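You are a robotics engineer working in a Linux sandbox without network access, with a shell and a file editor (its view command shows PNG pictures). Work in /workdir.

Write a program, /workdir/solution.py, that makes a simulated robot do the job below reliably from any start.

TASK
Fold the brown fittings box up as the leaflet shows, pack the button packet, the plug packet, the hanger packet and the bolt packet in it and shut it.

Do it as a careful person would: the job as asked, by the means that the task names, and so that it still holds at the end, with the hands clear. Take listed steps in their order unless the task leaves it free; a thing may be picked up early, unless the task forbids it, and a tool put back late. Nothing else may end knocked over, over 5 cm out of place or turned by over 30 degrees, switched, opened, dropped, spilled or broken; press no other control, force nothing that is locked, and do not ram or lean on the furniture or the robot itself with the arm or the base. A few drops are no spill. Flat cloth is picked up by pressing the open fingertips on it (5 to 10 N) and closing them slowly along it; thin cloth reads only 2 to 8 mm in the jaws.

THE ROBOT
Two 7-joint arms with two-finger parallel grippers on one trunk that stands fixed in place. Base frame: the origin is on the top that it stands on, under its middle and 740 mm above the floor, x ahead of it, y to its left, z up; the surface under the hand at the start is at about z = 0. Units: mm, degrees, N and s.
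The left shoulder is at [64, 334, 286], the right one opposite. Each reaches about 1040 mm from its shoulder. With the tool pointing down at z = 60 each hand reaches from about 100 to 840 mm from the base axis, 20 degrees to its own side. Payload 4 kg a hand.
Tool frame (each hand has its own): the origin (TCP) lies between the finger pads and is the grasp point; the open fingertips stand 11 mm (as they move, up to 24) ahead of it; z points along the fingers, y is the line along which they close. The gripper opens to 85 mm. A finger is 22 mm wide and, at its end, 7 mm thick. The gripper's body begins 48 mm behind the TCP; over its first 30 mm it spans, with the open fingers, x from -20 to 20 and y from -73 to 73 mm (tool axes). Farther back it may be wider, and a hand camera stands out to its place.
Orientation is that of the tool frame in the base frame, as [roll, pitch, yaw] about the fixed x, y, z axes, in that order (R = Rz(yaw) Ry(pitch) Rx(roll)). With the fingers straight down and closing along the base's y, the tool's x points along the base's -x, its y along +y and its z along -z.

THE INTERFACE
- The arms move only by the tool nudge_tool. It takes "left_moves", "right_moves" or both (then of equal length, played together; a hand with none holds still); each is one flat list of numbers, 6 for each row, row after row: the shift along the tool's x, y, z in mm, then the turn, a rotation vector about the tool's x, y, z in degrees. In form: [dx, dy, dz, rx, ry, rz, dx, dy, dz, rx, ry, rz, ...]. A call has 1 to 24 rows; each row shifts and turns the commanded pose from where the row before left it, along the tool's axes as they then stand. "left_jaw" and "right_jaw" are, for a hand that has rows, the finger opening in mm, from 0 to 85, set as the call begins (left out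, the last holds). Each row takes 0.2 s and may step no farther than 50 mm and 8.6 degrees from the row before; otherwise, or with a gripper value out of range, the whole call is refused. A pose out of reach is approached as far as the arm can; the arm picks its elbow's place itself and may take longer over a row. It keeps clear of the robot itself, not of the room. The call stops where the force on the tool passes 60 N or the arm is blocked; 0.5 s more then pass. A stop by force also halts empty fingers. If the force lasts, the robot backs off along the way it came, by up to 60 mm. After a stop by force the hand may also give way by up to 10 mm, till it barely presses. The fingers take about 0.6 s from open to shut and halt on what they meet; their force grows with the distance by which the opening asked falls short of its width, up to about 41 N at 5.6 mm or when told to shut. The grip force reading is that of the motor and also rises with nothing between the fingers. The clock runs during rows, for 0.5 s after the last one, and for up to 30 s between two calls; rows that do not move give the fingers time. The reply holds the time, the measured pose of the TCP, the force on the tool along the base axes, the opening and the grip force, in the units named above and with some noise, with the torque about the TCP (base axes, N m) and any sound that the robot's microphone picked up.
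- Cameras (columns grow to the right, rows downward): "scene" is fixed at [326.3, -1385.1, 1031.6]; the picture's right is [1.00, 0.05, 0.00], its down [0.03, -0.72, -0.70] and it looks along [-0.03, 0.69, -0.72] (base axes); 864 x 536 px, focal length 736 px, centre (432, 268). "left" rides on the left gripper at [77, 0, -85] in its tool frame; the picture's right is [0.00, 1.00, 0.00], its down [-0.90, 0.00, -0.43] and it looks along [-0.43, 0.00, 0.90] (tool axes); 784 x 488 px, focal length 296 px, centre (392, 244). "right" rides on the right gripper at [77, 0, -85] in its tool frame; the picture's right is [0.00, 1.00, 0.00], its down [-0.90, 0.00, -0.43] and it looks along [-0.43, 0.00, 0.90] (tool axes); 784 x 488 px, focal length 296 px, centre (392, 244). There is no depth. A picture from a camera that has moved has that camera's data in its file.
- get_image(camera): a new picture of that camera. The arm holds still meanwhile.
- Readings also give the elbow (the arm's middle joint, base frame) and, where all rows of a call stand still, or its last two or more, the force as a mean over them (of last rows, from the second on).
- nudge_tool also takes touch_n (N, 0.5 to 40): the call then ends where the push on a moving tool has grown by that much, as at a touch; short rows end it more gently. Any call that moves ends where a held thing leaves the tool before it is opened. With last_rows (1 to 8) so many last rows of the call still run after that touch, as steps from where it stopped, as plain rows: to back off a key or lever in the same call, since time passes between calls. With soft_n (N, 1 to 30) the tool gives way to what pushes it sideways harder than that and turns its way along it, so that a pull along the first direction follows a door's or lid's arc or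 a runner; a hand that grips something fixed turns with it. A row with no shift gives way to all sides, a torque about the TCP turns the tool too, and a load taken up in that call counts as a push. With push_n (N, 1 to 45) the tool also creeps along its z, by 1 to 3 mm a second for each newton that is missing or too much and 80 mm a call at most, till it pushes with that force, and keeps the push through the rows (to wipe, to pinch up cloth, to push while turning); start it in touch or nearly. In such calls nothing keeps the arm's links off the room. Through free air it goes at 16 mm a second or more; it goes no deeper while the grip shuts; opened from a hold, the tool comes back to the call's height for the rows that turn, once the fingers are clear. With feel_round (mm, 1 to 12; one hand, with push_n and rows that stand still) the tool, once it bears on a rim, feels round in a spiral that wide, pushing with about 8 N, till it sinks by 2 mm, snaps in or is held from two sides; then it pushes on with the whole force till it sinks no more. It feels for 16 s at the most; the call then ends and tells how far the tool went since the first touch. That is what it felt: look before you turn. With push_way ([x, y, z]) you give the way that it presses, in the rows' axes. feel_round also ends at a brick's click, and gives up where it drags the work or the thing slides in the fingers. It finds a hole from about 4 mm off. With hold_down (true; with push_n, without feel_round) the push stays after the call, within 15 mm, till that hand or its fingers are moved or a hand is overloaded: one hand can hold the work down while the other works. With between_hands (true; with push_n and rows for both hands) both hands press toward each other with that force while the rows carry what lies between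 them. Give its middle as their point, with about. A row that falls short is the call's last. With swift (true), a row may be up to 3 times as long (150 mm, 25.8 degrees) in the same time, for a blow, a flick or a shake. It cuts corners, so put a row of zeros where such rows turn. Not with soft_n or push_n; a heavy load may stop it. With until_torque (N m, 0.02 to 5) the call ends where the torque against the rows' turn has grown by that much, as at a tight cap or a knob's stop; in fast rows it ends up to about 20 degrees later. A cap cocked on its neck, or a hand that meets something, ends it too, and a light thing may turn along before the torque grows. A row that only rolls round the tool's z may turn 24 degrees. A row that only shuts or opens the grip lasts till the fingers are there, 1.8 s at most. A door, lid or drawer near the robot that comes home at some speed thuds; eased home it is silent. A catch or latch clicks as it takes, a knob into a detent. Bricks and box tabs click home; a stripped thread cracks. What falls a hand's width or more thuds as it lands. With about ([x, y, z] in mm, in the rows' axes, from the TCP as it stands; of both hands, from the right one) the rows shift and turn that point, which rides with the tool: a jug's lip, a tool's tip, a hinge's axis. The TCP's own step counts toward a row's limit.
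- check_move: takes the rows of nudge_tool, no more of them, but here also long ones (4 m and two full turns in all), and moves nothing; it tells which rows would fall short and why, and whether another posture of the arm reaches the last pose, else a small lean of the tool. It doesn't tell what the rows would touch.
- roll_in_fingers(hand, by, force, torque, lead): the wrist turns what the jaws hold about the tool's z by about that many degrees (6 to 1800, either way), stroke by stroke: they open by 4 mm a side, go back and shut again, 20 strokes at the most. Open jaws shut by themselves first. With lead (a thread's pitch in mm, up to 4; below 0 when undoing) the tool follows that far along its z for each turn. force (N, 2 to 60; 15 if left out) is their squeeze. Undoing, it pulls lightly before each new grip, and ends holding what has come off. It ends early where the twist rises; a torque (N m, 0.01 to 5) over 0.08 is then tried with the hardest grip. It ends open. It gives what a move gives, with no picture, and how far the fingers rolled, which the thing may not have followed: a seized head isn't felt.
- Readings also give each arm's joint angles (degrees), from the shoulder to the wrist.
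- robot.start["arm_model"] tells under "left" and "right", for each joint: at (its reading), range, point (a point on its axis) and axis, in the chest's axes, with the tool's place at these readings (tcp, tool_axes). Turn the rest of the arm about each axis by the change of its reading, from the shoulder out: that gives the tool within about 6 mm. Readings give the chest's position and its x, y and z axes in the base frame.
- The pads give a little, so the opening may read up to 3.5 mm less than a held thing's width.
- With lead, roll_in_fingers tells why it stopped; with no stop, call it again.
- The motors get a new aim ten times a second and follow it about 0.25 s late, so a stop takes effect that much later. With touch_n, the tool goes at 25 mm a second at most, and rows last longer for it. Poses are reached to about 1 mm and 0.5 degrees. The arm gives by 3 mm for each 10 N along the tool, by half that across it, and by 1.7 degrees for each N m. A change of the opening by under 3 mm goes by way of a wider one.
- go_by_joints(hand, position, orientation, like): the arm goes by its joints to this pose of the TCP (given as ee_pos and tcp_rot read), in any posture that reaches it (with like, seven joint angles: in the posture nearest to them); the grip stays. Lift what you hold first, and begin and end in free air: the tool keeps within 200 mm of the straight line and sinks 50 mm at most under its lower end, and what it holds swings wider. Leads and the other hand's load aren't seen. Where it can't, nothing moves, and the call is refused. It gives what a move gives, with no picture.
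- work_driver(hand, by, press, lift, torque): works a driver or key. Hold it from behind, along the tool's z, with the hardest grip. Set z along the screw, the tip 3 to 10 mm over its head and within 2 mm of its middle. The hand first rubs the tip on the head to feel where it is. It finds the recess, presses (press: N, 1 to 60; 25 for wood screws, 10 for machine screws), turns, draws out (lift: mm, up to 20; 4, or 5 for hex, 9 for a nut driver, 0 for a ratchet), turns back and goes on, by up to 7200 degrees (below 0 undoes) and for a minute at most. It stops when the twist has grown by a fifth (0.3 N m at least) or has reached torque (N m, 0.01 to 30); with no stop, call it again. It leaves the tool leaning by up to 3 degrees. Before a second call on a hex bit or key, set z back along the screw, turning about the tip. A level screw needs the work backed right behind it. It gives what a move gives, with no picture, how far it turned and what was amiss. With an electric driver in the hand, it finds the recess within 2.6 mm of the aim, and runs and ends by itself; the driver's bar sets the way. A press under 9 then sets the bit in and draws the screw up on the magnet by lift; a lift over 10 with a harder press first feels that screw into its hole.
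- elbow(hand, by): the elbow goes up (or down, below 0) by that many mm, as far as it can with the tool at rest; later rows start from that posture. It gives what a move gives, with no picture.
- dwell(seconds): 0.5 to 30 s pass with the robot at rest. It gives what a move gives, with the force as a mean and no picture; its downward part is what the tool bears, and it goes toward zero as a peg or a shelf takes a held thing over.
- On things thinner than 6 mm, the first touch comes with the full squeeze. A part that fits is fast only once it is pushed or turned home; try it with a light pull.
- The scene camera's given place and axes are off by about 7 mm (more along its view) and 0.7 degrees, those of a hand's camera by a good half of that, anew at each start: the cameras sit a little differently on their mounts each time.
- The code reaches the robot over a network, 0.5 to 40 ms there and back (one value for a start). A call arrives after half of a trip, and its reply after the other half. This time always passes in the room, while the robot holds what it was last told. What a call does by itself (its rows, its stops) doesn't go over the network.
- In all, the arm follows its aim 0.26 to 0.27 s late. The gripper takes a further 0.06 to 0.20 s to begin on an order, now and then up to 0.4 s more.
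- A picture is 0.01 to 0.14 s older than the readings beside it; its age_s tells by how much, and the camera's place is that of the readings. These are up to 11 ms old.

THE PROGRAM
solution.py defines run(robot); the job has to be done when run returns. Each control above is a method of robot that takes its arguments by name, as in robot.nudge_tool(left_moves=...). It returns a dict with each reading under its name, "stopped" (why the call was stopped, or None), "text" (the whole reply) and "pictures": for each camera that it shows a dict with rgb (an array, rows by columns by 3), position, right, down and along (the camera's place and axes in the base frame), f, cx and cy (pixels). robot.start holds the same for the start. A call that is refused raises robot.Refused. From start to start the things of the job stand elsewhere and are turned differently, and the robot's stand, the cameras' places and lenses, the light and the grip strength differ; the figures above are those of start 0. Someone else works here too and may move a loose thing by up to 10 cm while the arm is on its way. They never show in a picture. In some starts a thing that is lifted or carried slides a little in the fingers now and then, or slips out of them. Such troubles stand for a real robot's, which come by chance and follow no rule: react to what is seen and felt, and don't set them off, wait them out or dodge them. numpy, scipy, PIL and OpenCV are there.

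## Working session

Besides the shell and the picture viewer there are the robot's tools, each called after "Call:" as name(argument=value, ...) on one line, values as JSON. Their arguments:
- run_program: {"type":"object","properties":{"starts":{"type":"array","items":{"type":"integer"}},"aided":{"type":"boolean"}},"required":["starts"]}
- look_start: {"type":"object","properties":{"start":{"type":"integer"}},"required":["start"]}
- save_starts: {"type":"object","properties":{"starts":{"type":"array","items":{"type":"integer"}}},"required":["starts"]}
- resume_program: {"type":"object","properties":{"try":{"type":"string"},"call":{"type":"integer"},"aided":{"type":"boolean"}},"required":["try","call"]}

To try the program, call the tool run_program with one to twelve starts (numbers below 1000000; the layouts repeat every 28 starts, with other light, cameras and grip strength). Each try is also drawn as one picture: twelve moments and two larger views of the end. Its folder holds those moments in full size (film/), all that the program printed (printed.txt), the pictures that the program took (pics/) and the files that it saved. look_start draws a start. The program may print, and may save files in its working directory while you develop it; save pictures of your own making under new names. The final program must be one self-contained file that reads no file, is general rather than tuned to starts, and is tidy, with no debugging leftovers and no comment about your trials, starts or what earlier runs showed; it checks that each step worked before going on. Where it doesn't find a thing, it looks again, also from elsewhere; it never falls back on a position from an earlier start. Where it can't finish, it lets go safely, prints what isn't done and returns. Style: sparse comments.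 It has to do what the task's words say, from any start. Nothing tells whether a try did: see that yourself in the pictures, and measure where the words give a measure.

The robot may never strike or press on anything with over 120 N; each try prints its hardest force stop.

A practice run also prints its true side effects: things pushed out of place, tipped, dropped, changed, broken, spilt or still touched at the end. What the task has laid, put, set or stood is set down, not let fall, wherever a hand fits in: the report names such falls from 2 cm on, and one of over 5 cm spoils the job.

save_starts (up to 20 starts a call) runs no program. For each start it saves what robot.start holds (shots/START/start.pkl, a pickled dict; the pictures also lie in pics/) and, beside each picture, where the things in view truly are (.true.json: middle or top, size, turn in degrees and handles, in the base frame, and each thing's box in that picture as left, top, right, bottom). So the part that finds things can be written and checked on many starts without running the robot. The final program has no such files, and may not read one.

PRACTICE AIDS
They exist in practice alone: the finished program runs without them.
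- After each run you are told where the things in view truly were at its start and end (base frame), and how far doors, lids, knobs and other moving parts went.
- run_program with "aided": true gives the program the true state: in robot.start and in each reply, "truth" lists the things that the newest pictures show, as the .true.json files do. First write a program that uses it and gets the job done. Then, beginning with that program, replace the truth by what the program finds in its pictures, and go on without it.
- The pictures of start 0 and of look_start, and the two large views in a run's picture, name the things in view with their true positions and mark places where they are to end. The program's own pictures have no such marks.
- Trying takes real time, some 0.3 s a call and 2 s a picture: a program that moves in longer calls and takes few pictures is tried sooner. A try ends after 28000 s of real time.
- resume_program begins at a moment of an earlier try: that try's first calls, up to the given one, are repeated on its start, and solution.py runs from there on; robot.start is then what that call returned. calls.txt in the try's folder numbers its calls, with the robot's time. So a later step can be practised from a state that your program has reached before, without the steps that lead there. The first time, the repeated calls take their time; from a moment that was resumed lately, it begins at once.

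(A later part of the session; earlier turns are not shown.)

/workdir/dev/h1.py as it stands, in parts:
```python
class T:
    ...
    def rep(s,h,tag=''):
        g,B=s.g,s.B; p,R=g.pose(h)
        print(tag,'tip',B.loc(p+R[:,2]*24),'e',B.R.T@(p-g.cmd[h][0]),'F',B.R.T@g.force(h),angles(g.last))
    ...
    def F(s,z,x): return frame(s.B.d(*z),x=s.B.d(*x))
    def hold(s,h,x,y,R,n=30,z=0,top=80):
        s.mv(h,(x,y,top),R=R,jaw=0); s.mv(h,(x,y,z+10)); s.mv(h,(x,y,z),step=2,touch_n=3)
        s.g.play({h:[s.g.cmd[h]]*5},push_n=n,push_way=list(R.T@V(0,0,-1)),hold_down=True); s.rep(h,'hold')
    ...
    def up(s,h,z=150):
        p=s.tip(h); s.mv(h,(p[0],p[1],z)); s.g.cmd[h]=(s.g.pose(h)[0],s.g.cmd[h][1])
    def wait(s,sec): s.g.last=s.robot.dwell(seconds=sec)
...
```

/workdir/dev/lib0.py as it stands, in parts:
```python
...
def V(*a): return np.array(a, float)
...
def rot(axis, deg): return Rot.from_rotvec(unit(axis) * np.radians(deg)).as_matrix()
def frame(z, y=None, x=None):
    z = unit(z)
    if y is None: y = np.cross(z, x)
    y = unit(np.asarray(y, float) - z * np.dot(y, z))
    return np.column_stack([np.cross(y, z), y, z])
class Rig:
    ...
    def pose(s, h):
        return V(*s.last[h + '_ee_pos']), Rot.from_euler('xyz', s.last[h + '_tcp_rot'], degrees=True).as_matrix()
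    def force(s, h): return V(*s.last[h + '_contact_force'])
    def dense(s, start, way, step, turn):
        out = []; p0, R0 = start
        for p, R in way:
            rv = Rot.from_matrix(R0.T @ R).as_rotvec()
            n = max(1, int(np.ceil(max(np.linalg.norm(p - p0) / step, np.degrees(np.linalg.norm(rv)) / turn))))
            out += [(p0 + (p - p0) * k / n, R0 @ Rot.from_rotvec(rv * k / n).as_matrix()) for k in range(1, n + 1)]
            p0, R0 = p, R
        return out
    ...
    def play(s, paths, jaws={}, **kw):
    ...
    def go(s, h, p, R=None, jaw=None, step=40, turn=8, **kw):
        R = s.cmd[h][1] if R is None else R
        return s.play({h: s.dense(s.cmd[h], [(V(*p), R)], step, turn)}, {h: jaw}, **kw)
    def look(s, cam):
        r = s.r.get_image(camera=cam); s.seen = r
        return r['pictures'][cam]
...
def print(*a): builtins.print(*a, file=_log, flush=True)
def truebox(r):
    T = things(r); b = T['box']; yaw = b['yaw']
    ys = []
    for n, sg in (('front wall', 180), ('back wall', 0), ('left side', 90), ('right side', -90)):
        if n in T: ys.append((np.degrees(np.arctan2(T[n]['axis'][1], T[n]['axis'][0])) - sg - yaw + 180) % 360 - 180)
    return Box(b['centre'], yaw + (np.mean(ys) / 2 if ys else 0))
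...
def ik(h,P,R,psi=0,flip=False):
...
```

```bash
cd /workdir && cp dev/t1.py dev/t_front.py && cat > dev/h2.py <<'E'
def tipz(w): return 11+np.sqrt(57.5**2-(w/2-5.7)**2)-44
cs=lambda a:np.cos(np.radians(a)); sn=lambda a:np.sin(np.radians(a))
Z=V(0,0,1)
class Pad:
    """poses from the inner tip corner of the outer (O) or inner (I) finger; d = distance out from H"""
    def __init__(s,t,h,H,out,skew=0,flip=None):
        s.t,s.h,s.H,s.out,s.skew=t,h,V(*H),V(*out),skew
        q=[]
        for s.flip in (1,-1): q.append(abs(ik(h,*s.O(50,0))[6]))
        s.flip=flip or (1 if q[0]<q[1] else -1)
    def O(s,d,z,w=40,a=8,k=1,x=0):
        B=s.t.B; Q=rot(s.out,s.skew); ez=Q@(-s.out*sn(a)-Z*cs(a)); ey=Q@(-s.out*cs(a)+Z*sn(a))
        R=B.R@frame(ez,y=ey*s.flip); return (B.p(*(s.H+s.out*d+np.cross(Z,s.out)*x+Z*(z+11*abs(sn(s.skew)))+ey*k*w/2-ez*tipz(w))),R)
    def I(s,d,z,w=50,a=8): return s.O(d,z,w,a,-1)
    def mv(s,*w,step=30,hold=0,jaw=None,**kw):
        g,h=s.t.g,s.h; return g.play({h:g.dense(g.cmd[h],w,step,8)+[w[-1]]*hold},{h:jaw},**kw)
    def jump(s,P):
        t,h=s.t,s.h; t.g.last=t.robot.go_by_joints(hand=h,position=list(P[0]),orientation=list(Rot.from_matrix(P[1]).as_euler('xyz',degrees=True)),like=list(ik(h,*P))); t.g.cmd[h]=P; print('jump',h,V(*t.g.last[h+'_joint angles']))
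    def fold(s,L,end,r,c=8,dwell=0,w=40,top=50):
        t,h,g=s.t,s.h,s.t.g; O=lambda d,z:s.O(d,z,w)
        s.jump(O(L+8,110)); s.mv(O(L+8,6),jaw=w); s.mv(O(L+8,-8),step=3,touch_n=2); z0=(g.pose(h)[0]-O(L+8,0)[0])[2]
        s.mv(O(L,z0-.5),O(L-c*.6,z0-.5),O(L-c,z0-.5),*[O((L-c)*cs(a),z0+(L-c/2)*sn(a)) for a in [0,3]+list(np.linspace(8,top,7))]); t.rep(h,'lift')
        s.mv(O(L-6,L*.6),O(L+6,L*.35),O(L+6,4),step=14); t.rep(h,'rel')
        s.mv(*[O((L-3)*cs(a),L*sn(a)-13) for a in (20,30,40,50)],*[O(r*cs(a)+1.5*sn(a),1.5+r*sn(a)-1.5*cs(a)) for a in np.linspace(70,end,6)],step=12,hold=1); t.rep(h,'2nd')
        if dwell: t.wait(dwell)
        s.mv(*[O(r*cs(a)+1.5*sn(a),1.5+r*sn(a)-1.5*cs(a)) for a in np.linspace(end,60,5)],O(r*.6,90)); t.rep(h,'done')
def ear(s,h,sx,sy,end=112,lean=18,dirn=20,dwell=0):
    d=V(sx*cs(dirn),sy*sn(dirn),0)
    R=min((s.F(-d*np.tan(np.radians(lean))-Z,d*f) for f in (1,-1)),key=lambda R:abs(ik(h,s.B.p(sx*80,sy*100,30),R)[6])); Rb=s.B.R.T@R
    def pt(b):
        r=np.interp(b,[0,90],[47,38]); z=np.interp(b,[20,60,110],[12,20,36])
        d=V(-sx*sn(b),sy*cs(b),0); n=V(sx*cs(b),sy*sn(b),0)
        return V(sx*(86.5+z*.2),sy*78.2,z)+d*r+n*(1.5+11*abs(n@Rb[:,0])+7*abs(n@Rb[:,1]))
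    s.jump(h,pt(-22)+V(0,0,100),R)
    s.mv(h,pt(-22)-Rb[:,2]*60,pt(-22),*[pt(b) for b in np.linspace(-10,end,12)],jaw=0,hold=1); s.rep(h,'ear')
    if dwell: s.wait(dwell)
    s.mv(h,*[pt(b)+Z*z for b,z in zip(np.linspace(end,end*.5,4),(0,4,14,26))],pt(end*.5)+Z*90); s.rep(h,'rel')
E
cat > dev/t1.py <<'E'
def run(robot):
    t=T(robot); g=t.g; B=t.B; h='left'
    Q=t.F((-.1,-.5,-1),(0,1,0)); t.jump('right',(20,10,130),Q); t.hold('right',20,10,Q,n=40)
    p=Pad(t,h,(-86.5,-20,0),(-1,0,0)); p.fold(53.3,136,38,dwell=6)
    p.mv(p.O(22,60,a=0),p.O(22,20,a=0)); p.mv(p.O(2,18,3,0),jaw=0,hold=3); t.rep(h,'pinch'); print(g.last['left_gripper_width'])
    t.up('right',100); t.jump('right',(0,300,130),t.F((.3,0,-1),(0,1,0)))
    P,R=g.cmd[h]; Q=rot((0,0,1),-10); c=V(300,-40,0)
    g.go(h,c+Q@(P-B.c)+Z*2,Q@R,step=20); p.mv(g.cmd[h],jaw=40,hold=2); g.go(h,g.cmd[h][0]+Z*90)
    g.look('scene'); t.B=B=truebox(g.seen)
    Q=t.F((.35,-.4,-1),(0,1,0)); t.mv(h,(0,-200,120)); t.jump('right',(-20,10,130),Q); t.hold('right',-20,10,Q,n=40)
    p=Pad(t,h,(86.5,-20,0),(1,0,0)); p.fold(53.3,136,38,dwell=6)
    ear(t,h,1,-1); ear(t,h,-1,-1)
    t.mv(h,(0,-200,120))
    g.look('scene'); g.look(h)
E
cat dev/lib0.py dev/h1.py dev/h2.py dev/t1.py > solution.py
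```

```text
(no output)
```

Call:
resume_program(try="005_start27", call=35, aided=true)

```text
start 27: the program ran to its end; ended at 152 s after 45 calls; force stops 0; side effects: fittings box is still touched; picture: runs/027_start27/film.png
truly, at the start (base frame, mm): brown fittings box middle [234.0, 205.0, 2.0], turned -170.0 degrees; button packet middle [348.0, 463.0, 10.0], turned 152.0 degrees; brown fittings box inside top [235.0, 203.0, 3.0], turned -170.0 degrees; plug packet middle [191.0, 644.0, 9.0], turned -29.0 degrees; hanger packet middle [385.0, 687.0, 9.0], turned -126.0 degrees; bolt packet middle [236.0, 515.0, 9.0], turned -16.0 degrees; brown fittings box left lid wing middle [372.0, 11.0, 2.0], turned to 0.0 degrees (shut 90.0, open 0.0); brown fittings box left back ear middle [364.0, 118.0, 2.0], turned to 0.0 degrees (shut 90.0, open 0.0); brown fittings box lid middle [270.0, -3.0, 2.0], turned to 0.0 degrees (shut 90.0, open 0.0); brown fittings box back wall middle [253.0, 98.0, 2.0], turned to -0.0 degrees (shut 90.0, open 0.0); brown fittings box left side middle [346.0, 224.0, 2.0], turned to -0.0 degrees (shut 90.0, open 0.0); brown fittings box lid flap middle [287.0, -100.0, 2.0], turned to 0.0 degrees (shut 90.0, open 0.0); brown fittings box right lid wing middle [170.0, -24.0, 2.0], turned to 0.0 degrees (shut 90.0, open 0.0); brown fittings box right back ear middle [141.0, 80.0, 2.0], turned to 0.0 degrees (shut 90.0, open 0.0); brown fittings box left front ear middle [328.0, 330.0, 2.0], turned to -0.0 degrees (shut 90.0, open 0.0); brown fittings box right side middle [123.0, 186.0, 2.0], turned to -0.0 degrees (shut 90.0, open 0.0)
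truly, at the end (base frame, mm): brown fittings box middle [301.0, -37.0, 1.0], turned -180.0 degrees; button packet middle [348.0, 463.0, 10.0], turned 152.0 degrees; brown fittings box inside top [301.0, -39.0, 3.0], turned -180.0 degrees; plug packet middle [191.0, 644.0, 9.0], turned -29.0 degrees; hanger packet middle [385.0, 687.0, 9.0], turned -126.0 degrees; bolt packet middle [236.0, 515.0, 9.0], turned -16.0 degrees; brown fittings box left side middle [397.0, -37.0, 26.0], turned to 69.3 degrees (shut 90.0, open 0.0); brown fittings box back wall middle [301.0, -146.0, 2.0], turned to 0.2 degrees (shut 90.0, open 0.0); brown fittings box left back ear middle [397.0, -145.0, 26.0], turned to 0.2 degrees (shut 90.0, open 0.0); brown fittings box left front ear middle [373.0, 56.0, 35.0], turned to 59.4 degrees (shut 90.0, open 0.0); brown fittings box right side middle [208.0, -37.0, 27.0], turned to 76.3 degrees (shut 90.0, open 0.0); brown fittings box front wall middle [301.0, 71.0, 2.0], turned to 0.1 degrees (shut 90.0, open 0.0); brown fittings box inner wall middle [301.0, 130.0, 2.0], turned to -0.0 degrees (shut 90.0, open 0.0); brown fittings box right back ear middle [208.0, -145.0, 27.0], turned to 0.0 degrees (shut 90.0, open 0.0); brown fittings box wall top middle [301.0, 101.0, 2.0], turned to 0.0 degrees (shut 90.0, open 0.0); brown fittings box right front ear middle [208.0, 70.0, 27.0], turned to 0.1 degrees (shut 90.0, open 0.0)
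truly, parts that move: brown fittings box left lid wing turns from 90 (shut) to 0 (open) degrees: 0 at the start, 0 to 0.1 on the way, 0.1 at the end; brown fittings box left back ear turns from 90 (shut) to 0 (open) degrees: 0 at the start, 0 to 0.2 on the way, 0.2 at the end; brown fittings box lid turns from 90 (shut) to 0 (open) degrees: 0 at the start, 0 to 0.2 on the way, 0.2 at the end; brown fittings box back wall turns from 90 (shut) to 0 (open) degrees: -0 at the start, -0.3 to 0.2 on the way, 0.2 at the end; brown fittings box left side turns from 90 (shut) to 0 (open) degrees: -0 at the start, -0 to 129.7 on the way, 69.3 at the end; brown fittings box lid flap turns from 90 (shut) to 0 (open) degrees: 0 at the start, 0 to 0 on the way, 0 at the end; brown fittings box right lid wing turns from 90 (shut) to 0 (open) degrees: 0 at the start, 0 to 0.1 on the way, 0.1 at the end; brown fittings box right back ear turns from 90 (shut) to 0 (open) degrees: 0 at the start, 0 to 0.1 on the way, 0 at the end
```

```bash
cd /workdir && ./last; ls runs/027*/pics
```

```text
027_start27
jump right [ 52.3  18.4  -0.  126.7 -52.3  20.  -83.3] [ 52.6  18.4   0.5 126.6 -52.   20.3 -83.4]
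hold tip [21.1 10.2  7.1] e [0. 0. 0.] F [ 4.1  8.7 39.8]  box 272 82 1 -170 0
jump left [ 26.5  28.2  -1.4 104.9  -5.   53.3  55.4]
lift tip [-100.3  -20.5   40.8] e [-4.4 -0.5  1.1] F [-7.1  0.2  2.1] ls=47 box 272 82 1 -170 0
rel tip [-125.4  -20.6    3.8] e [ 0.4 -0.6 -1.6] F [-0.3 -0.   0.4] ls=18 box 272 83 1 -170 0
2nd tip [-43.1 -19.5  32.5] e [-2.8  0.5  2. ] F [-2.9 -1.1  2.8] ls=128 box 272 83 1 -170 0
done tip [-90.1 -21.8  90.5] e [-0.7 -1.8 -0.9] F [ 0.1  0.3 -0.6] ls=75 box 272 83 1 -170 0
pinch tip [-87.  -20.6  18.8] e [-0.  -0.5  0.4] F [-0.9  0.1  0.8] ls=90 box 272 83 1 -170 0
2.4
jump right [ 20.4  22.8   0.  112.7  -3.3  61.  -98.2] [ 22.4  22.8   2.6 112.7  -4.1  61.  -96.9]
jump right [ 24.3  27.   -0.  111.7 -33.3  55.  -95.2] [ 23.8  27.1  -0.7 111.5 -32.5  55.  -95.7]
hold tip [-20.6  10.1   6. ] e [0. 0. 0.] F [ 2.8  5.7 39.4] ls=75 box 300 -38 1 -180 0
jump left [ 78.3  20.6  -0.7 118.5  12.4  40.    1.8]
lift tip [101.6 -20.   38.7] e [ 5.7 -0.  -0.5] F [10.8 -2.4  5.4] ls=75 rs=45 box 300 -38 1 180 0
rel tip [126.4 -19.7   4.5] e [ 0.6  0.3 -0.9] F [0.5 1.2 0.4] ls=75 rs=18 box 300 -38 1 180 0
2nd tip [ 41.7 -19.2  31. ] e [1.3 0.7 0.5] F [1.9 0.2 3. ] ls=75 rs=131 box 301 -38 1 180 0
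done tip [ 92.2 -20.2  92. ] e [ 2.9 -0.2  0.6] F [-0.1 -0.4 -0.2] ls=75 rs=76 box 301 -38 1 180 0
jump left [ 83.7   8.4   0.  141.8  38.1  26.7  82.4] [ 77.6   8.5  -6.3 141.7  39.5  27.1  81. ]
  NOTE left hand out of reach, approached as far as the arm can : row 3 (row 3: joint 4 at its end (1 is at the shoulder); short by 11.0 mm and 0.0 degrees)
ear tip [ 134. -119.   61.] e [ 78.9 -46.7  24.9] F [0.4 1.  0.2] ls=75 rs=76 box 301 -38 1 180 0
  NOTE left hand out of reach, approached as far as the arm can : row 2 (row 2: joint 4 at its end (1 is at the shoulder); short by 13.0 mm and 0.0 degrees)
rel tip [ 133.3 -120.9   61.8] e [ 69.3  -7.5 -47.3] F [ 0.2  0.8 -0.4] ls=75 rs=76 box 301 -38 1 180 0
jump left [ 25.4  37.4   0.   90.1 -13.9  66.1 -38.2] [ 25.1  37.5  -0.2  89.8 -13.7  66.3 -38.5]
ear tip [-55.1 -72.   35.8] e [ 0.   0.2 -0.3] F [ 0.1 -0.3  0.9] lfe=117 ls=70 rs=76 box 301 -37 1 -180 0
rel tip [ -63.7 -113.9  109.7] e [ 0.2 -0.8  0.5] F [ 0.6 -0.8 -0.2] lfe=59 ls=69 rs=76 box 301 -37 1 -180 0
043_scene.json
043_scene.png
071_scene.json
071_scene.png
099_scene.json
099_scene.png
100_left.json
100_left.png
```

```bash
cd /workdir && cat >> dev/h2.py <<'E'
def front(t,h,pre=115):
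    g=t.g; p=Pad(t,h,(0,0,0),(0,-1,0)); mv=p.mv
    O=lambda y,z,w=50,a=8:p.O(-y,z,w,a); I=lambda y,z,w=50,a=8:p.I(-y,z,w,a)
    p.jump(O(-200,110))
    mv(O(-200,6),jaw=50); mv(O(-200,-8),step=3,touch_n=2); z0=(g.pose(h)[0]-O(-200,0)[0])[2]
    mv(O(-192,z0-.5),O(-187,z0-.5),O(-184,z0-.5),*[O(-135-49*cs(a),z0+53*sn(a)) for a in (0,3,8,14,20,26,32,38,44,50,56)]); t.rep(h,'lift')
    mv(O(-185,35),O(-200,20),O(-200,5),*[O(-135-54*cs(a),57*sn(a)-14) for a in (20,30,40,50)],*[O(-137-42*cs(a),5+42*sn(a)) for a in np.linspace(70,pre,4)],step=14,hold=2); t.rep(h,'2nd')
    mv(O(-141,45),O(-145,22,a=0),step=12)
    mv(O(-139,22,3,0),jaw=0,step=8,hold=2); t.rep(h,'pinch'); print(g.last['left_gripper_width'])
    arc=lambda aa:[O(-139+55*(1-cs(a)),20+55*sn(a),3,0) for a in aa]
    mv(*arc((10,20,32,44,56,68,78,88)),hold=8); t.rep(h,'raised')
    mv(*arc((75,62))); g.play({h:[g.cmd[h]]*2},{h:50})
    mv(I(-90,118,a=10),I(-140,118,a=15),I(-140,90,a=15)); t.rep(h,'free')
    return p
def front2(t,h):
    g=t.g; p=Pad(t,h,(0,0,0),(0,-1,0)); mv=p.mv
    O=lambda y,z,w=50,a=8:p.O(-y,z,w,a); I=lambda y,z,w=50,a=8:p.I(-y,z,w,a)
    for y,z in ((-105,90),(-80,88),(-62,82),(-50,74),(-42,66),(-39,58),(-38,50),(-38,42)):
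        mv(I(y,z,a=15),step=8); t.rep(h,y)
    if g.force(h)[2]>15: g.look(h); return
    for w,z,a in ((50,22,10),(50,16,0),(38,12,0),(26,10,0),(18,10,0),(12,10,0),(0,10,0)):
        mv(O(-85,z,max(w,10),a),jaw=w,step=4,hold=2); t.rep(h,w); print(g.last['left_gripper_width'])
        if g.force(h)[2]>25: g.look(h); return
    mv(O(-85,10,10,0),jaw=40,hold=3); mv(O(-85,90,10,0)); t.rep(h,'free')
    g.look('scene'); g.look(h)
E
cat > dev/t1.py <<'E'
def run(robot):
    t=T(robot); g=t.g; B=t.B; h='left'
    ear(t,h,1,-1,lean=13,dirn=-25)
    front(t,h); front2(t,h)
E
cat dev/lib0.py dev/h1.py dev/h2.py dev/t1.py > solution.py; tail -3 runs/027*/calls.txt
```

```text
78 152.3 s nudge_tool
79 152.3 s get_image
80 152.3 s get_image
```

Call:
resume_program(try="027_start27", call=78, aided=true)

```text
start 27: the program ran to its end; ended at 199 s after 24 calls; force stops 0; side effects: fittings box is still touched; fittings box inner is still touched; fittings box left side is still touched; picture: runs/028_start27/film.png
truly, at the start (base frame, mm): brown fittings box middle [234.0, 205.0, 2.0], turned -170.0 degrees; button packet middle [348.0, 463.0, 10.0], turned 152.0 degrees; brown fittings box inside top [235.0, 203.0, 3.0], turned -170.0 degrees; plug packet middle [191.0, 644.0, 9.0], turned -29.0 degrees; hanger packet middle [385.0, 687.0, 9.0], turned -126.0 degrees; bolt packet middle [236.0, 515.0, 9.0], turned -16.0 degrees; brown fittings box left lid wing middle [372.0, 11.0, 2.0], turned to 0.0 degrees (shut 90.0, open 0.0); brown fittings box left back ear middle [364.0, 118.0, 2.0], turned to 0.0 degrees (shut 90.0, open 0.0); brown fittings box lid middle [270.0, -3.0, 2.0], turned to 0.0 degrees (shut 90.0, open 0.0); brown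 fittings box back wall middle [253.0, 98.0, 2.0], turned to -0.0 degrees (shut 90.0, open 0.0); brown fittings box left side middle [346.0, 224.0, 2.0], turned to -0.0 degrees (shut 90.0, open 0.0); brown fittings box lid flap middle [287.0, -100.0, 2.0], turned to 0.0 degrees (shut 90.0, open 0.0); brown fittings box right lid wing middle [170.0, -24.0, 2.0], turned to 0.0 degrees (shut 90.0, open 0.0); brown fittings box right back ear middle [141.0, 80.0, 2.0], turned to 0.0 degrees (shut 90.0, open 0.0); brown fittings box left front ear middle [328.0, 330.0, 2.0], turned to -0.0 degrees (shut 90.0, open 0.0); brown fittings box right side middle [123.0, 186.0, 2.0], turned to -0.0 degrees (shut 90.0, open 0.0)
truly, at the end (base frame, mm): brown fittings box middle [300.0, -37.0, 1.0], turned -180.0 degrees; button packet middle [348.0, 463.0, 10.0], turned 152.0 degrees; brown fittings box inside top [300.0, -39.0, 3.0], turned -180.0 degrees; plug packet middle [191.0, 644.0, 9.0], turned -29.0 degrees; hanger packet middle [385.0, 687.0, 9.0], turned -126.0 degrees; bolt packet middle [236.0, 515.0, 9.0], turned -16.0 degrees; brown fittings box wall top middle [300.0, 34.0, 56.0], turned to 44.8 degrees (shut 90.0, open 0.0); brown fittings box inner wall middle [300.0, 5.0, 60.0], turned to 33.9 degrees (shut 90.0, open 0.0); brown fittings box front wall middle [300.0, 41.0, 28.0], turned to 97.7 degrees (shut 90.0, open 0.0); brown fittings box left side middle [393.0, -37.0, 27.0], turned to 76.7 degrees (shut 90.0, open 0.0); brown fittings box left front ear middle [373.0, 20.0, 32.0], turned to 134.1 degrees (shut 90.0, open 0.0); brown fittings box right front ear middle [229.0, 21.0, 32.0], turned to 133.0 degrees (shut 90.0, open 0.0); brown fittings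 box back wall middle [301.0, -146.0, 2.0], turned to 0.4 degrees (shut 90.0, open 0.0); brown fittings box left back ear middle [393.0, -145.0, 27.0], turned to 0.1 degrees (shut 90.0, open 0.0); brown fittings box right side middle [208.0, -38.0, 27.0], turned to 77.3 degrees (shut 90.0, open 0.0); brown fittings box right back ear middle [208.0, -145.0, 27.0], turned to -0.1 degrees (shut 90.0, open 0.0)
truly, parts that move: brown fittings box left lid wing turns from 90 (shut) to 0 (open) degrees: 0 at the start, 0 to 0.1 on the way, 0.1 at the end; brown fittings box left back ear turns from 90 (shut) to 0 (open) degrees: 0 at the start, 0 to 0.2 on the way, 0.1 at the end; brown fittings box lid turns from 90 (shut) to 0 (open) degrees: 0 at the start, 0 to 0.1 on the way, 0 at the end; brown fittings box back wall turns from 90 (shut) to 0 (open) degrees: -0 at the start, -0 to 0.4 on the way, 0.4 at the end; brown fittings box left side turns from 90 (shut) to 0 (open) degrees: -0 at the start, -0 to 129.7 on the way, 76.7 at the end; brown fittings box lid flap turns from 90 (shut) to 0 (open) degrees: 0 at the start, 0 to 0 on the way, 0 at the end; brown fittings box right lid wing turns from 90 (shut) to 0 (open) degrees: 0 at the start, 0 to 0.1 on the way, 0.1 at the end; brown fittings box right back ear turns from 90 (shut) to 0 (open) degrees: 0 at the start, -0.1 to 0.1 on the way, -0.1 at the end
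```

```bash
cd /workdir && ./last; ls runs/028*/pics
```

```text
028_start27
jump left [ 79.2  14.5   0.  130.1  19.7  40.3  60.2] [ 78.2  14.4  -0.8 130.2  20.   40.   60.1]
ear tip [ 53.4 -77.8  36. ] e [ 0.2 -0.7  0. ] F [ 0.1 -1.3 -0.9] lfe=59 ls=70 rfe=116 rs=79 box 300 -38 1 -180 0
rel tip [  61.8 -109.4  110.6] e [0.1 0.4 1.4] F [-0.4 -0.5 -0.7] lfe=59 ls=70 rfe=59 rs=74 box 300 -38 1 -180 0
jump left [ 32.7  13.4   1.8 130.7 -13.5  32.6 -19.9]
lift tip [   0.3 -141.3   46.4] e [ 0.2 -3.7  1.3] F [-0.  -8.1  6.4] iw=33 lfe=59 ls=70 rfe=59 rs=74 wt=25 box 300 -38 1 -180 0
2nd tip [ -0.1 -97.   43.8] e [-0.1 -2.8  0.1] F [-1.  -3.   1.6] fw=8 iw=39 lfe=59 ls=70 rfe=59 rs=74 wt=69 box 300 -38 1 -180 0
pinch tip [   0.5 -137.6   22.4] e [ 0.5 -0.2  0.1] F [-1.1 -0.1 -0.1] fw=4 iw=26 lfe=59 ls=70 rfe=59 rs=74 wt=59 box 300 -38 1 -180 0
3.0
raised tip [  0.4 -86.2  72.5] e [ 0.4 -1.6 -2.8] F [ -1.9  -1.7 -14. ] fw=84 iw=-2 lfe=87 ls=64 rfe=87 rs=65 wt=8 box 300 -38 1 -180 0
free tip [   1.7 -164.6   80.6] e [ 1.8 -1.2 -0.2] F [-0.5 -0.5  0.7] fw=42 iw=10 lfe=61 ls=64 rfe=62 rs=65 wt=27 box 300 -38 1 -180 0
-105 tip [   0.6 -129.2   81.7] e [ 0.7 -0.8  1. ] F [-0.2 -1.   1.3] fw=53 iw=16 lfe=69 ls=64 rfe=70 rs=64 wt=41 box 300 -38 1 -180 0
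-80 tip [   1.  -104.8   79.5] e [ 1.1 -1.4  0.8] F [-0.8  0.   1.1] fw=65 iw=18 lfe=77 ls=64 rfe=77 rs=64 wt=46 box 300 -38 1 -180 0
-62 tip [ -0.2 -86.2  73.9] e [-0.1 -0.7  1.1] F [ 1.1 -1.7  0.7] fw=75 iw=21 lfe=89 ls=65 rfe=88 rs=66 wt=48 box 300 -37 1 -180 0
-50 tip [ -0.3 -72.4  67.2] e [-0.2  0.9  2.4] F [ 2.6 -0.2  5.3] fw=84 iw=22 lfe=105 ls=66 rfe=105 rs=67 wt=48 box 300 -37 1 -180 0
-42 tip [ -0.5 -64.3  61.4] e [-0.4  0.8  4.6] F [1.7 1.2 7.6] fw=90 iw=24 lfe=117 ls=69 rfe=116 rs=70 wt=48 box 300 -37 1 -180 0
-39 tip [ -0.6 -58.7  55.3] e [-0.5  3.3  6.5] F [ 2.5  4.4 11.2] fw=95 iw=26 lfe=127 ls=73 rfe=126 rs=74 wt=48 box 300 -37 1 -180 0
-38 tip [ -0.7 -56.8  51.3] e [-0.6  4.  10.3] F [ 3.8  4.3 20. ] fw=98 iw=30 lfe=132 ls=76 rfe=131 rs=76 wt=46 box 300 -37 1 -180 0
-38 tip [ -0.9 -56.7  48.8] e [-0.8  3.6 15.7] F [ 5.6  0.5 31.2] fw=98 iw=34 lfe=134 ls=77 rfe=133 rs=77 wt=45 box 300 -37 1 -180 0
101_scene.json
101_scene.png
128_left.json
128_left.png
```

```bash
cd /workdir && python - <<'E'
s=open('dev/h2.py').read()
s=s.replace("pt(end*.5)+Z*90); s.rep(h,'rel')","pt(end*.5)+Z*60); s.rep(h,'rel')\n    s.mv(h,(sx*125,sy*60,80),(sx*125,sy*55,35),(sx*97,sy*55,35),hold=1); s.rep(h,'push'); s.mv(h,(sx*120,sy*55,38),(sx*120,sy*55,100)); s.rep(h,'rel')")
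s=s.replace("20+55*sn(a),3,0","20+52*sn(a),3,0")
s=s.replace("((-105,90),(-80,88),(-62,82),(-50,74),(-42,66),(-39,58),(-38,50),(-38,42))","((-95,92),(-62,88),(-50,80),(-50,72),(-50,65),(-50,58),(-48,52),(-46,45))")
s=s.replace("mv(I(y,z,a=15),step=8); t.rep(h,y)","mv(I(y,z,44,a=15),step=8,jaw=44); t.rep(h,y)").replace("(50,22,10),(50,16,0),(38,12,0)","(44,22,10),(44,16,0),(35,12,0)")
open('dev/h2.py','w').write(s)
E
cat > dev/t1.py <<'E'
def run(robot):
    t=T(robot); g=t.g; B=t.B; h='left'
    ear(t,h,-1,-1,end=140,dwell=6); ear(t,h,1,-1,lean=13,dirn=-25,end=140,dwell=6)
    front(t,h,pre=90); front2(t,h)
E
cat dev/lib0.py dev/h1.py dev/h2.py dev/t1.py > solution.py
```

```text
(no output)
```

Call:
resume_program(try="027_start27", call=78, aided=true)

```text
start 27: the program ran to its end; ended at 231 s after 36 calls; force stops 0; side effects: fittings box is still touched; fittings box inner is still touched; picture: runs/029_start27/film.png
truly, at the start (base frame, mm): brown fittings box middle [234.0, 205.0, 2.0], turned -170.0 degrees; button packet middle [348.0, 463.0, 10.0], turned 152.0 degrees; brown fittings box inside top [235.0, 203.0, 3.0], turned -170.0 degrees; plug packet middle [191.0, 644.0, 9.0], turned -29.0 degrees; hanger packet middle [385.0, 687.0, 9.0], turned -126.0 degrees; bolt packet middle [236.0, 515.0, 9.0], turned -16.0 degrees; brown fittings box left lid wing middle [372.0, 11.0, 2.0], turned to 0.0 degrees (shut 90.0, open 0.0); brown fittings box left back ear middle [364.0, 118.0, 2.0], turned to 0.0 degrees (shut 90.0, open 0.0); brown fittings box lid middle [270.0, -3.0, 2.0], turned to 0.0 degrees (shut 90.0, open 0.0); brown fittings box back wall middle [253.0, 98.0, 2.0], turned to -0.0 degrees (shut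 90.0, open 0.0); brown fittings box left side middle [346.0, 224.0, 2.0], turned to -0.0 degrees (shut 90.0, open 0.0); brown fittings box lid flap middle [287.0, -100.0, 2.0], turned to 0.0 degrees (shut 90.0, open 0.0); brown fittings box right lid wing middle [170.0, -24.0, 2.0], turned to 0.0 degrees (shut 90.0, open 0.0); brown fittings box right back ear middle [141.0, 80.0, 2.0], turned to 0.0 degrees (shut 90.0, open 0.0); brown fittings box left front ear middle [328.0, 330.0, 2.0], turned to -0.0 degrees (shut 90.0, open 0.0); brown fittings box right side middle [123.0, 186.0, 2.0], turned to -0.0 degrees (shut 90.0, open 0.0)
truly, at the end (base frame, mm): brown fittings box middle [300.0, -38.0, 1.0], turned -179.0 degrees; button packet middle [348.0, 463.0, 10.0], turned 152.0 degrees; brown fittings box inside top [300.0, -40.0, 3.0], turned -179.0 degrees; plug packet middle [191.0, 644.0, 9.0], turned -29.0 degrees; hanger packet middle [385.0, 687.0, 9.0], turned -126.0 degrees; bolt packet middle [236.0, 515.0, 9.0], turned -16.0 degrees; brown fittings box inner wall middle [299.0, 36.0, 64.0], turned to 77.4 degrees (shut 90.0, open 0.0); brown fittings box front wall middle [299.0, 52.0, 27.0], turned to 70.4 degrees (shut 90.0, open 0.0); brown fittings box wall top middle [299.0, 61.0, 55.0], turned to 19.0 degrees (shut 90.0, open 0.0); brown fittings box left front ear middle [364.0, 41.0, 35.0], turned to 87.9 degrees (shut 90.0, open 0.0); brown fittings box left side middle [394.0, -37.0, 27.0], turned to 74.9 degrees (shut 90.0, open 0.0); brown fittings box right front ear middle [235.0, 41.0, 35.0], turned to 86.6 degrees (shut 90.0, open 0.0); brown fittings box back wall middle [301.0, -147.0, 2.0], turned to 0.3 degrees (shut 90.0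, open 0.0); brown fittings box left back ear middle [395.0, -145.0, 27.0], turned to 0.1 degrees (shut 90.0, open 0.0); brown fittings box right side middle [207.0, -39.0, 27.0], turned to 75.4 degrees (shut 90.0, open 0.0); brown fittings box right back ear middle [208.0, -147.0, 27.0], turned to -0.1 degrees (shut 90.0, open 0.0)
truly, parts that move: brown fittings box left lid wing turns from 90 (shut) to 0 (open) degrees: 0 at the start, 0 to 0 on the way, 0 at the end; brown fittings box left back ear turns from 90 (shut) to 0 (open) degrees: 0 at the start, 0 to 0.2 on the way, 0.1 at the end; brown fittings box lid turns from 90 (shut) to 0 (open) degrees: 0 at the start, 0 to 0 on the way, 0 at the end; brown fittings box back wall turns from 90 (shut) to 0 (open) degrees: -0 at the start, -0 to 0.3 on the way, 0.3 at the end; brown fittings box left side turns from 90 (shut) to 0 (open) degrees: -0 at the start, -0 to 79.7 on the way, 74.9 at the end; brown fittings box lid flap turns from 90 (shut) to 0 (open) degrees: 0 at the start, 0 to 0 on the way, 0 at the end; brown fittings box right lid wing turns from 90 (shut) to 0 (open) degrees: 0 at the start, 0 to 0 on the way, 0 at the end; brown fittings box right back ear turns from 90 (shut) to 0 (open) degrees: 0 at the start, -0.1 to 0 on the way, -0.1 at the end
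```

```bash
cd /workdir && ./last; ls runs/029*/pics
```

```text
029_start27
jump left [ 25.4  37.4   0.   90.1 -13.9  66.1 -38.2] [ 25.2  37.5  -0.3  89.9 -13.4  66.2 -38.5]
ear tip [-58.9 -58.3  36.3] e [ 0.5 -0.9  0.3] F [ 0.5 -0.5  0.2] lfe=136 ls=68 rs=77 box 300 -38 1 -180 0
rel tip [ -58.3 -104.6   84.8] e [-0.   0.1  1.6] F [ 0.4  0.1 -0.4] lfe=80 ls=67 rs=77 box 300 -38 1 -180 0
push tip [-104.9  -54.1   34.1] e [-7.3  0.8 -0.7] F [-13.1  -0.2  -2.7] lfe=80 ls=80 rs=77 box 300 -38 1 -180 0
rel tip [-118.3  -53.2  100. ] e [1.8 1.9 0.1] F [-1.  0. -1.] lfe=80 ls=76 rs=77 box 300 -38 1 -180 0
jump left [ 79.2  14.5   0.  130.1  19.7  40.3  60.2] [ 78.   14.4  -1.3 130.2  20.2  40.1  59.5]
ear tip [ 59.3 -56.9  35.6] e [ 0.4  0.9 -0.4] F [ 0.4 -0.2  1. ] lfe=80 ls=76 rfe=140 rs=74 box 300 -38 1 -180 0
rel tip [  57.5 -100.6   82.5] e [ 0.7  0.  -0.7] F [-0.3 -0.2  0.3] lfe=80 ls=76 rfe=82 rs=71 box 300 -38 1 -180 0
push tip [ 97.8 -54.6  34.7] e [ 0.7  0.3 -0.3] F [4.4 0.6 1.1] lfe=80 ls=76 rfe=82 rs=92 box 300 -38 1 -180 0
rel tip [121.1 -56.3 100.1] e [ 1.1 -1.4  0.1] F [0.9 0.3 0.2] lfe=80 ls=76 rfe=82 rs=78 box 300 -38 1 -180 0
jump left [ 31.3  13.3   0.1 130.6 -12.8  32.7 -20.7]
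lift tip [  -0.2 -141.2   46.6] e [-0.2 -3.7  1.6] F [-1.5 -6.2  5. ] iw=38 lfe=80 ls=75 rfe=82 rs=78 wt=21 box 300 -38 1 -180 0
2nd tip [  -0.4 -114.8   48.7] e [-0.4 -2.8  1. ] F [ 0.4 -3.4  1.2] fw=10 iw=59 lfe=80 ls=75 rfe=82 rs=78 wt=22 box 300 -38 1 -180 0
pinch tip [   1.5 -140.1   22.4] e [ 1.5 -2.6  0.1] F [-1.4 -3.3  1. ] fw=5 iw=67 lfe=80 ls=75 rfe=82 rs=78 wt=18 box 300 -39 1 -179 0
3.0
raised tip [  0.8 -85.8  74.7] e [ 0.8 -1.3  2.4] F [ 2.3 -3.8  6.7] fw=85 iw=2 lfe=88 ls=74 rfe=88 rs=76 wt=4 box 300 -39 1 -179 0
free tip [   1.  -163.8   82.7] e [ 1.  -0.4  1.9] F [-0.3 -1.   0.7] fw=42 iw=23 lfe=80 ls=74 rfe=82 rs=76 wt=8 box 300 -39 1 -179 0
-95 tip [   1.6 -115.4   85.2] e [1.6 0.4 0.7] F [-1.  -1.   0.7] fw=43 iw=23 lfe=80 ls=74 rfe=82 rs=76 wt=8 box 300 -39 1 -179 0
-62 tip [  0.1 -83.7  81.4] e [ 0.1 -0.9  0.9] F [ 0.3 -0.4  1.9] fw=59 iw=34 lfe=80 ls=74 rfe=82 rs=76 wt=11 box 300 -39 1 -179 0
-50 tip [  0.  -70.5  74.2] e [0.1 0.4 1.7] F [-0.4 -2.3  4.6] fw=67 iw=46 lfe=81 ls=73 rfe=82 rs=76 wt=14 box 300 -39 1 -179 0
-50 tip [ -0.4 -71.6  66.8] e [-0.3 -0.7  2.3] F [ 0.3 -2.3  5.8] fw=66 iw=63 lfe=81 ls=73 rfe=82 rs=76 wt=20 box 300 -39 1 -179 0
-50 tip [ -0.2 -71.7  61.1] e [-0.2 -0.8  3.6] F [ 1.  -2.6  8.8] fw=69 iw=67 lfe=82 ls=72 rfe=83 rs=75 wt=22 box 300 -39 1 -179 0
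-50 tip [ -0.3 -71.   58.7] e [-0.3 -0.1  8.2] F [ 3.4 -4.1 18.8] fw=69 iw=68 lfe=84 ls=72 rfe=83 rs=75 wt=23 box 300 -39 1 -179 0
-48 tip [ -2.1 -66.2  50.7] e [-2.   2.4  6.1] F [-0.2  0.8 12.4] fw=69 iw=74 lfe=83 ls=73 rfe=83 rs=75 wt=19 box 300 -39 1 -179 0
-46 tip [ -2.2 -64.4  43.1] e [-2.1  2.1  5.5] F [-0.3  2.4  9.5] fw=68 iw=75 lfe=82 ls=74 rfe=82 rs=75 wt=19 box 300 -38 1 -179 0
STOP stopped in row 6 (left hand): the held thing left the tool; the commanded pose is now the measured one
44 tip [ -1.8 -62.5  28. ] e [0. 0. 0.] F [ 0.1 -0.5  5.1] fw=67 iw=76 lfe=82 ls=74 rfe=82 rs=75 wt=19 box 300 -38 1 -179 0
52.2
44 tip [ -2.1 -59.4  21.3] e [-1.9  3.5  7.2] F [ 0.8  1.5 21.1] fw=76 iw=75 lfe=95 ls=74 rfe=94 rs=75 wt=19 box 300 -38 1 -179 0
53.7
35 tip [ -2.3 -64.5  21.1] e [-2.   2.9  9.8] F [ 2.2 -0.  26.5] fw=70 iw=77 lfe=88 ls=75 rfe=87 rs=75 wt=19 box 300 -38 1 -179 0
54.3
102_scene.json
102_scene.png
143_left.json
143_left.png
```

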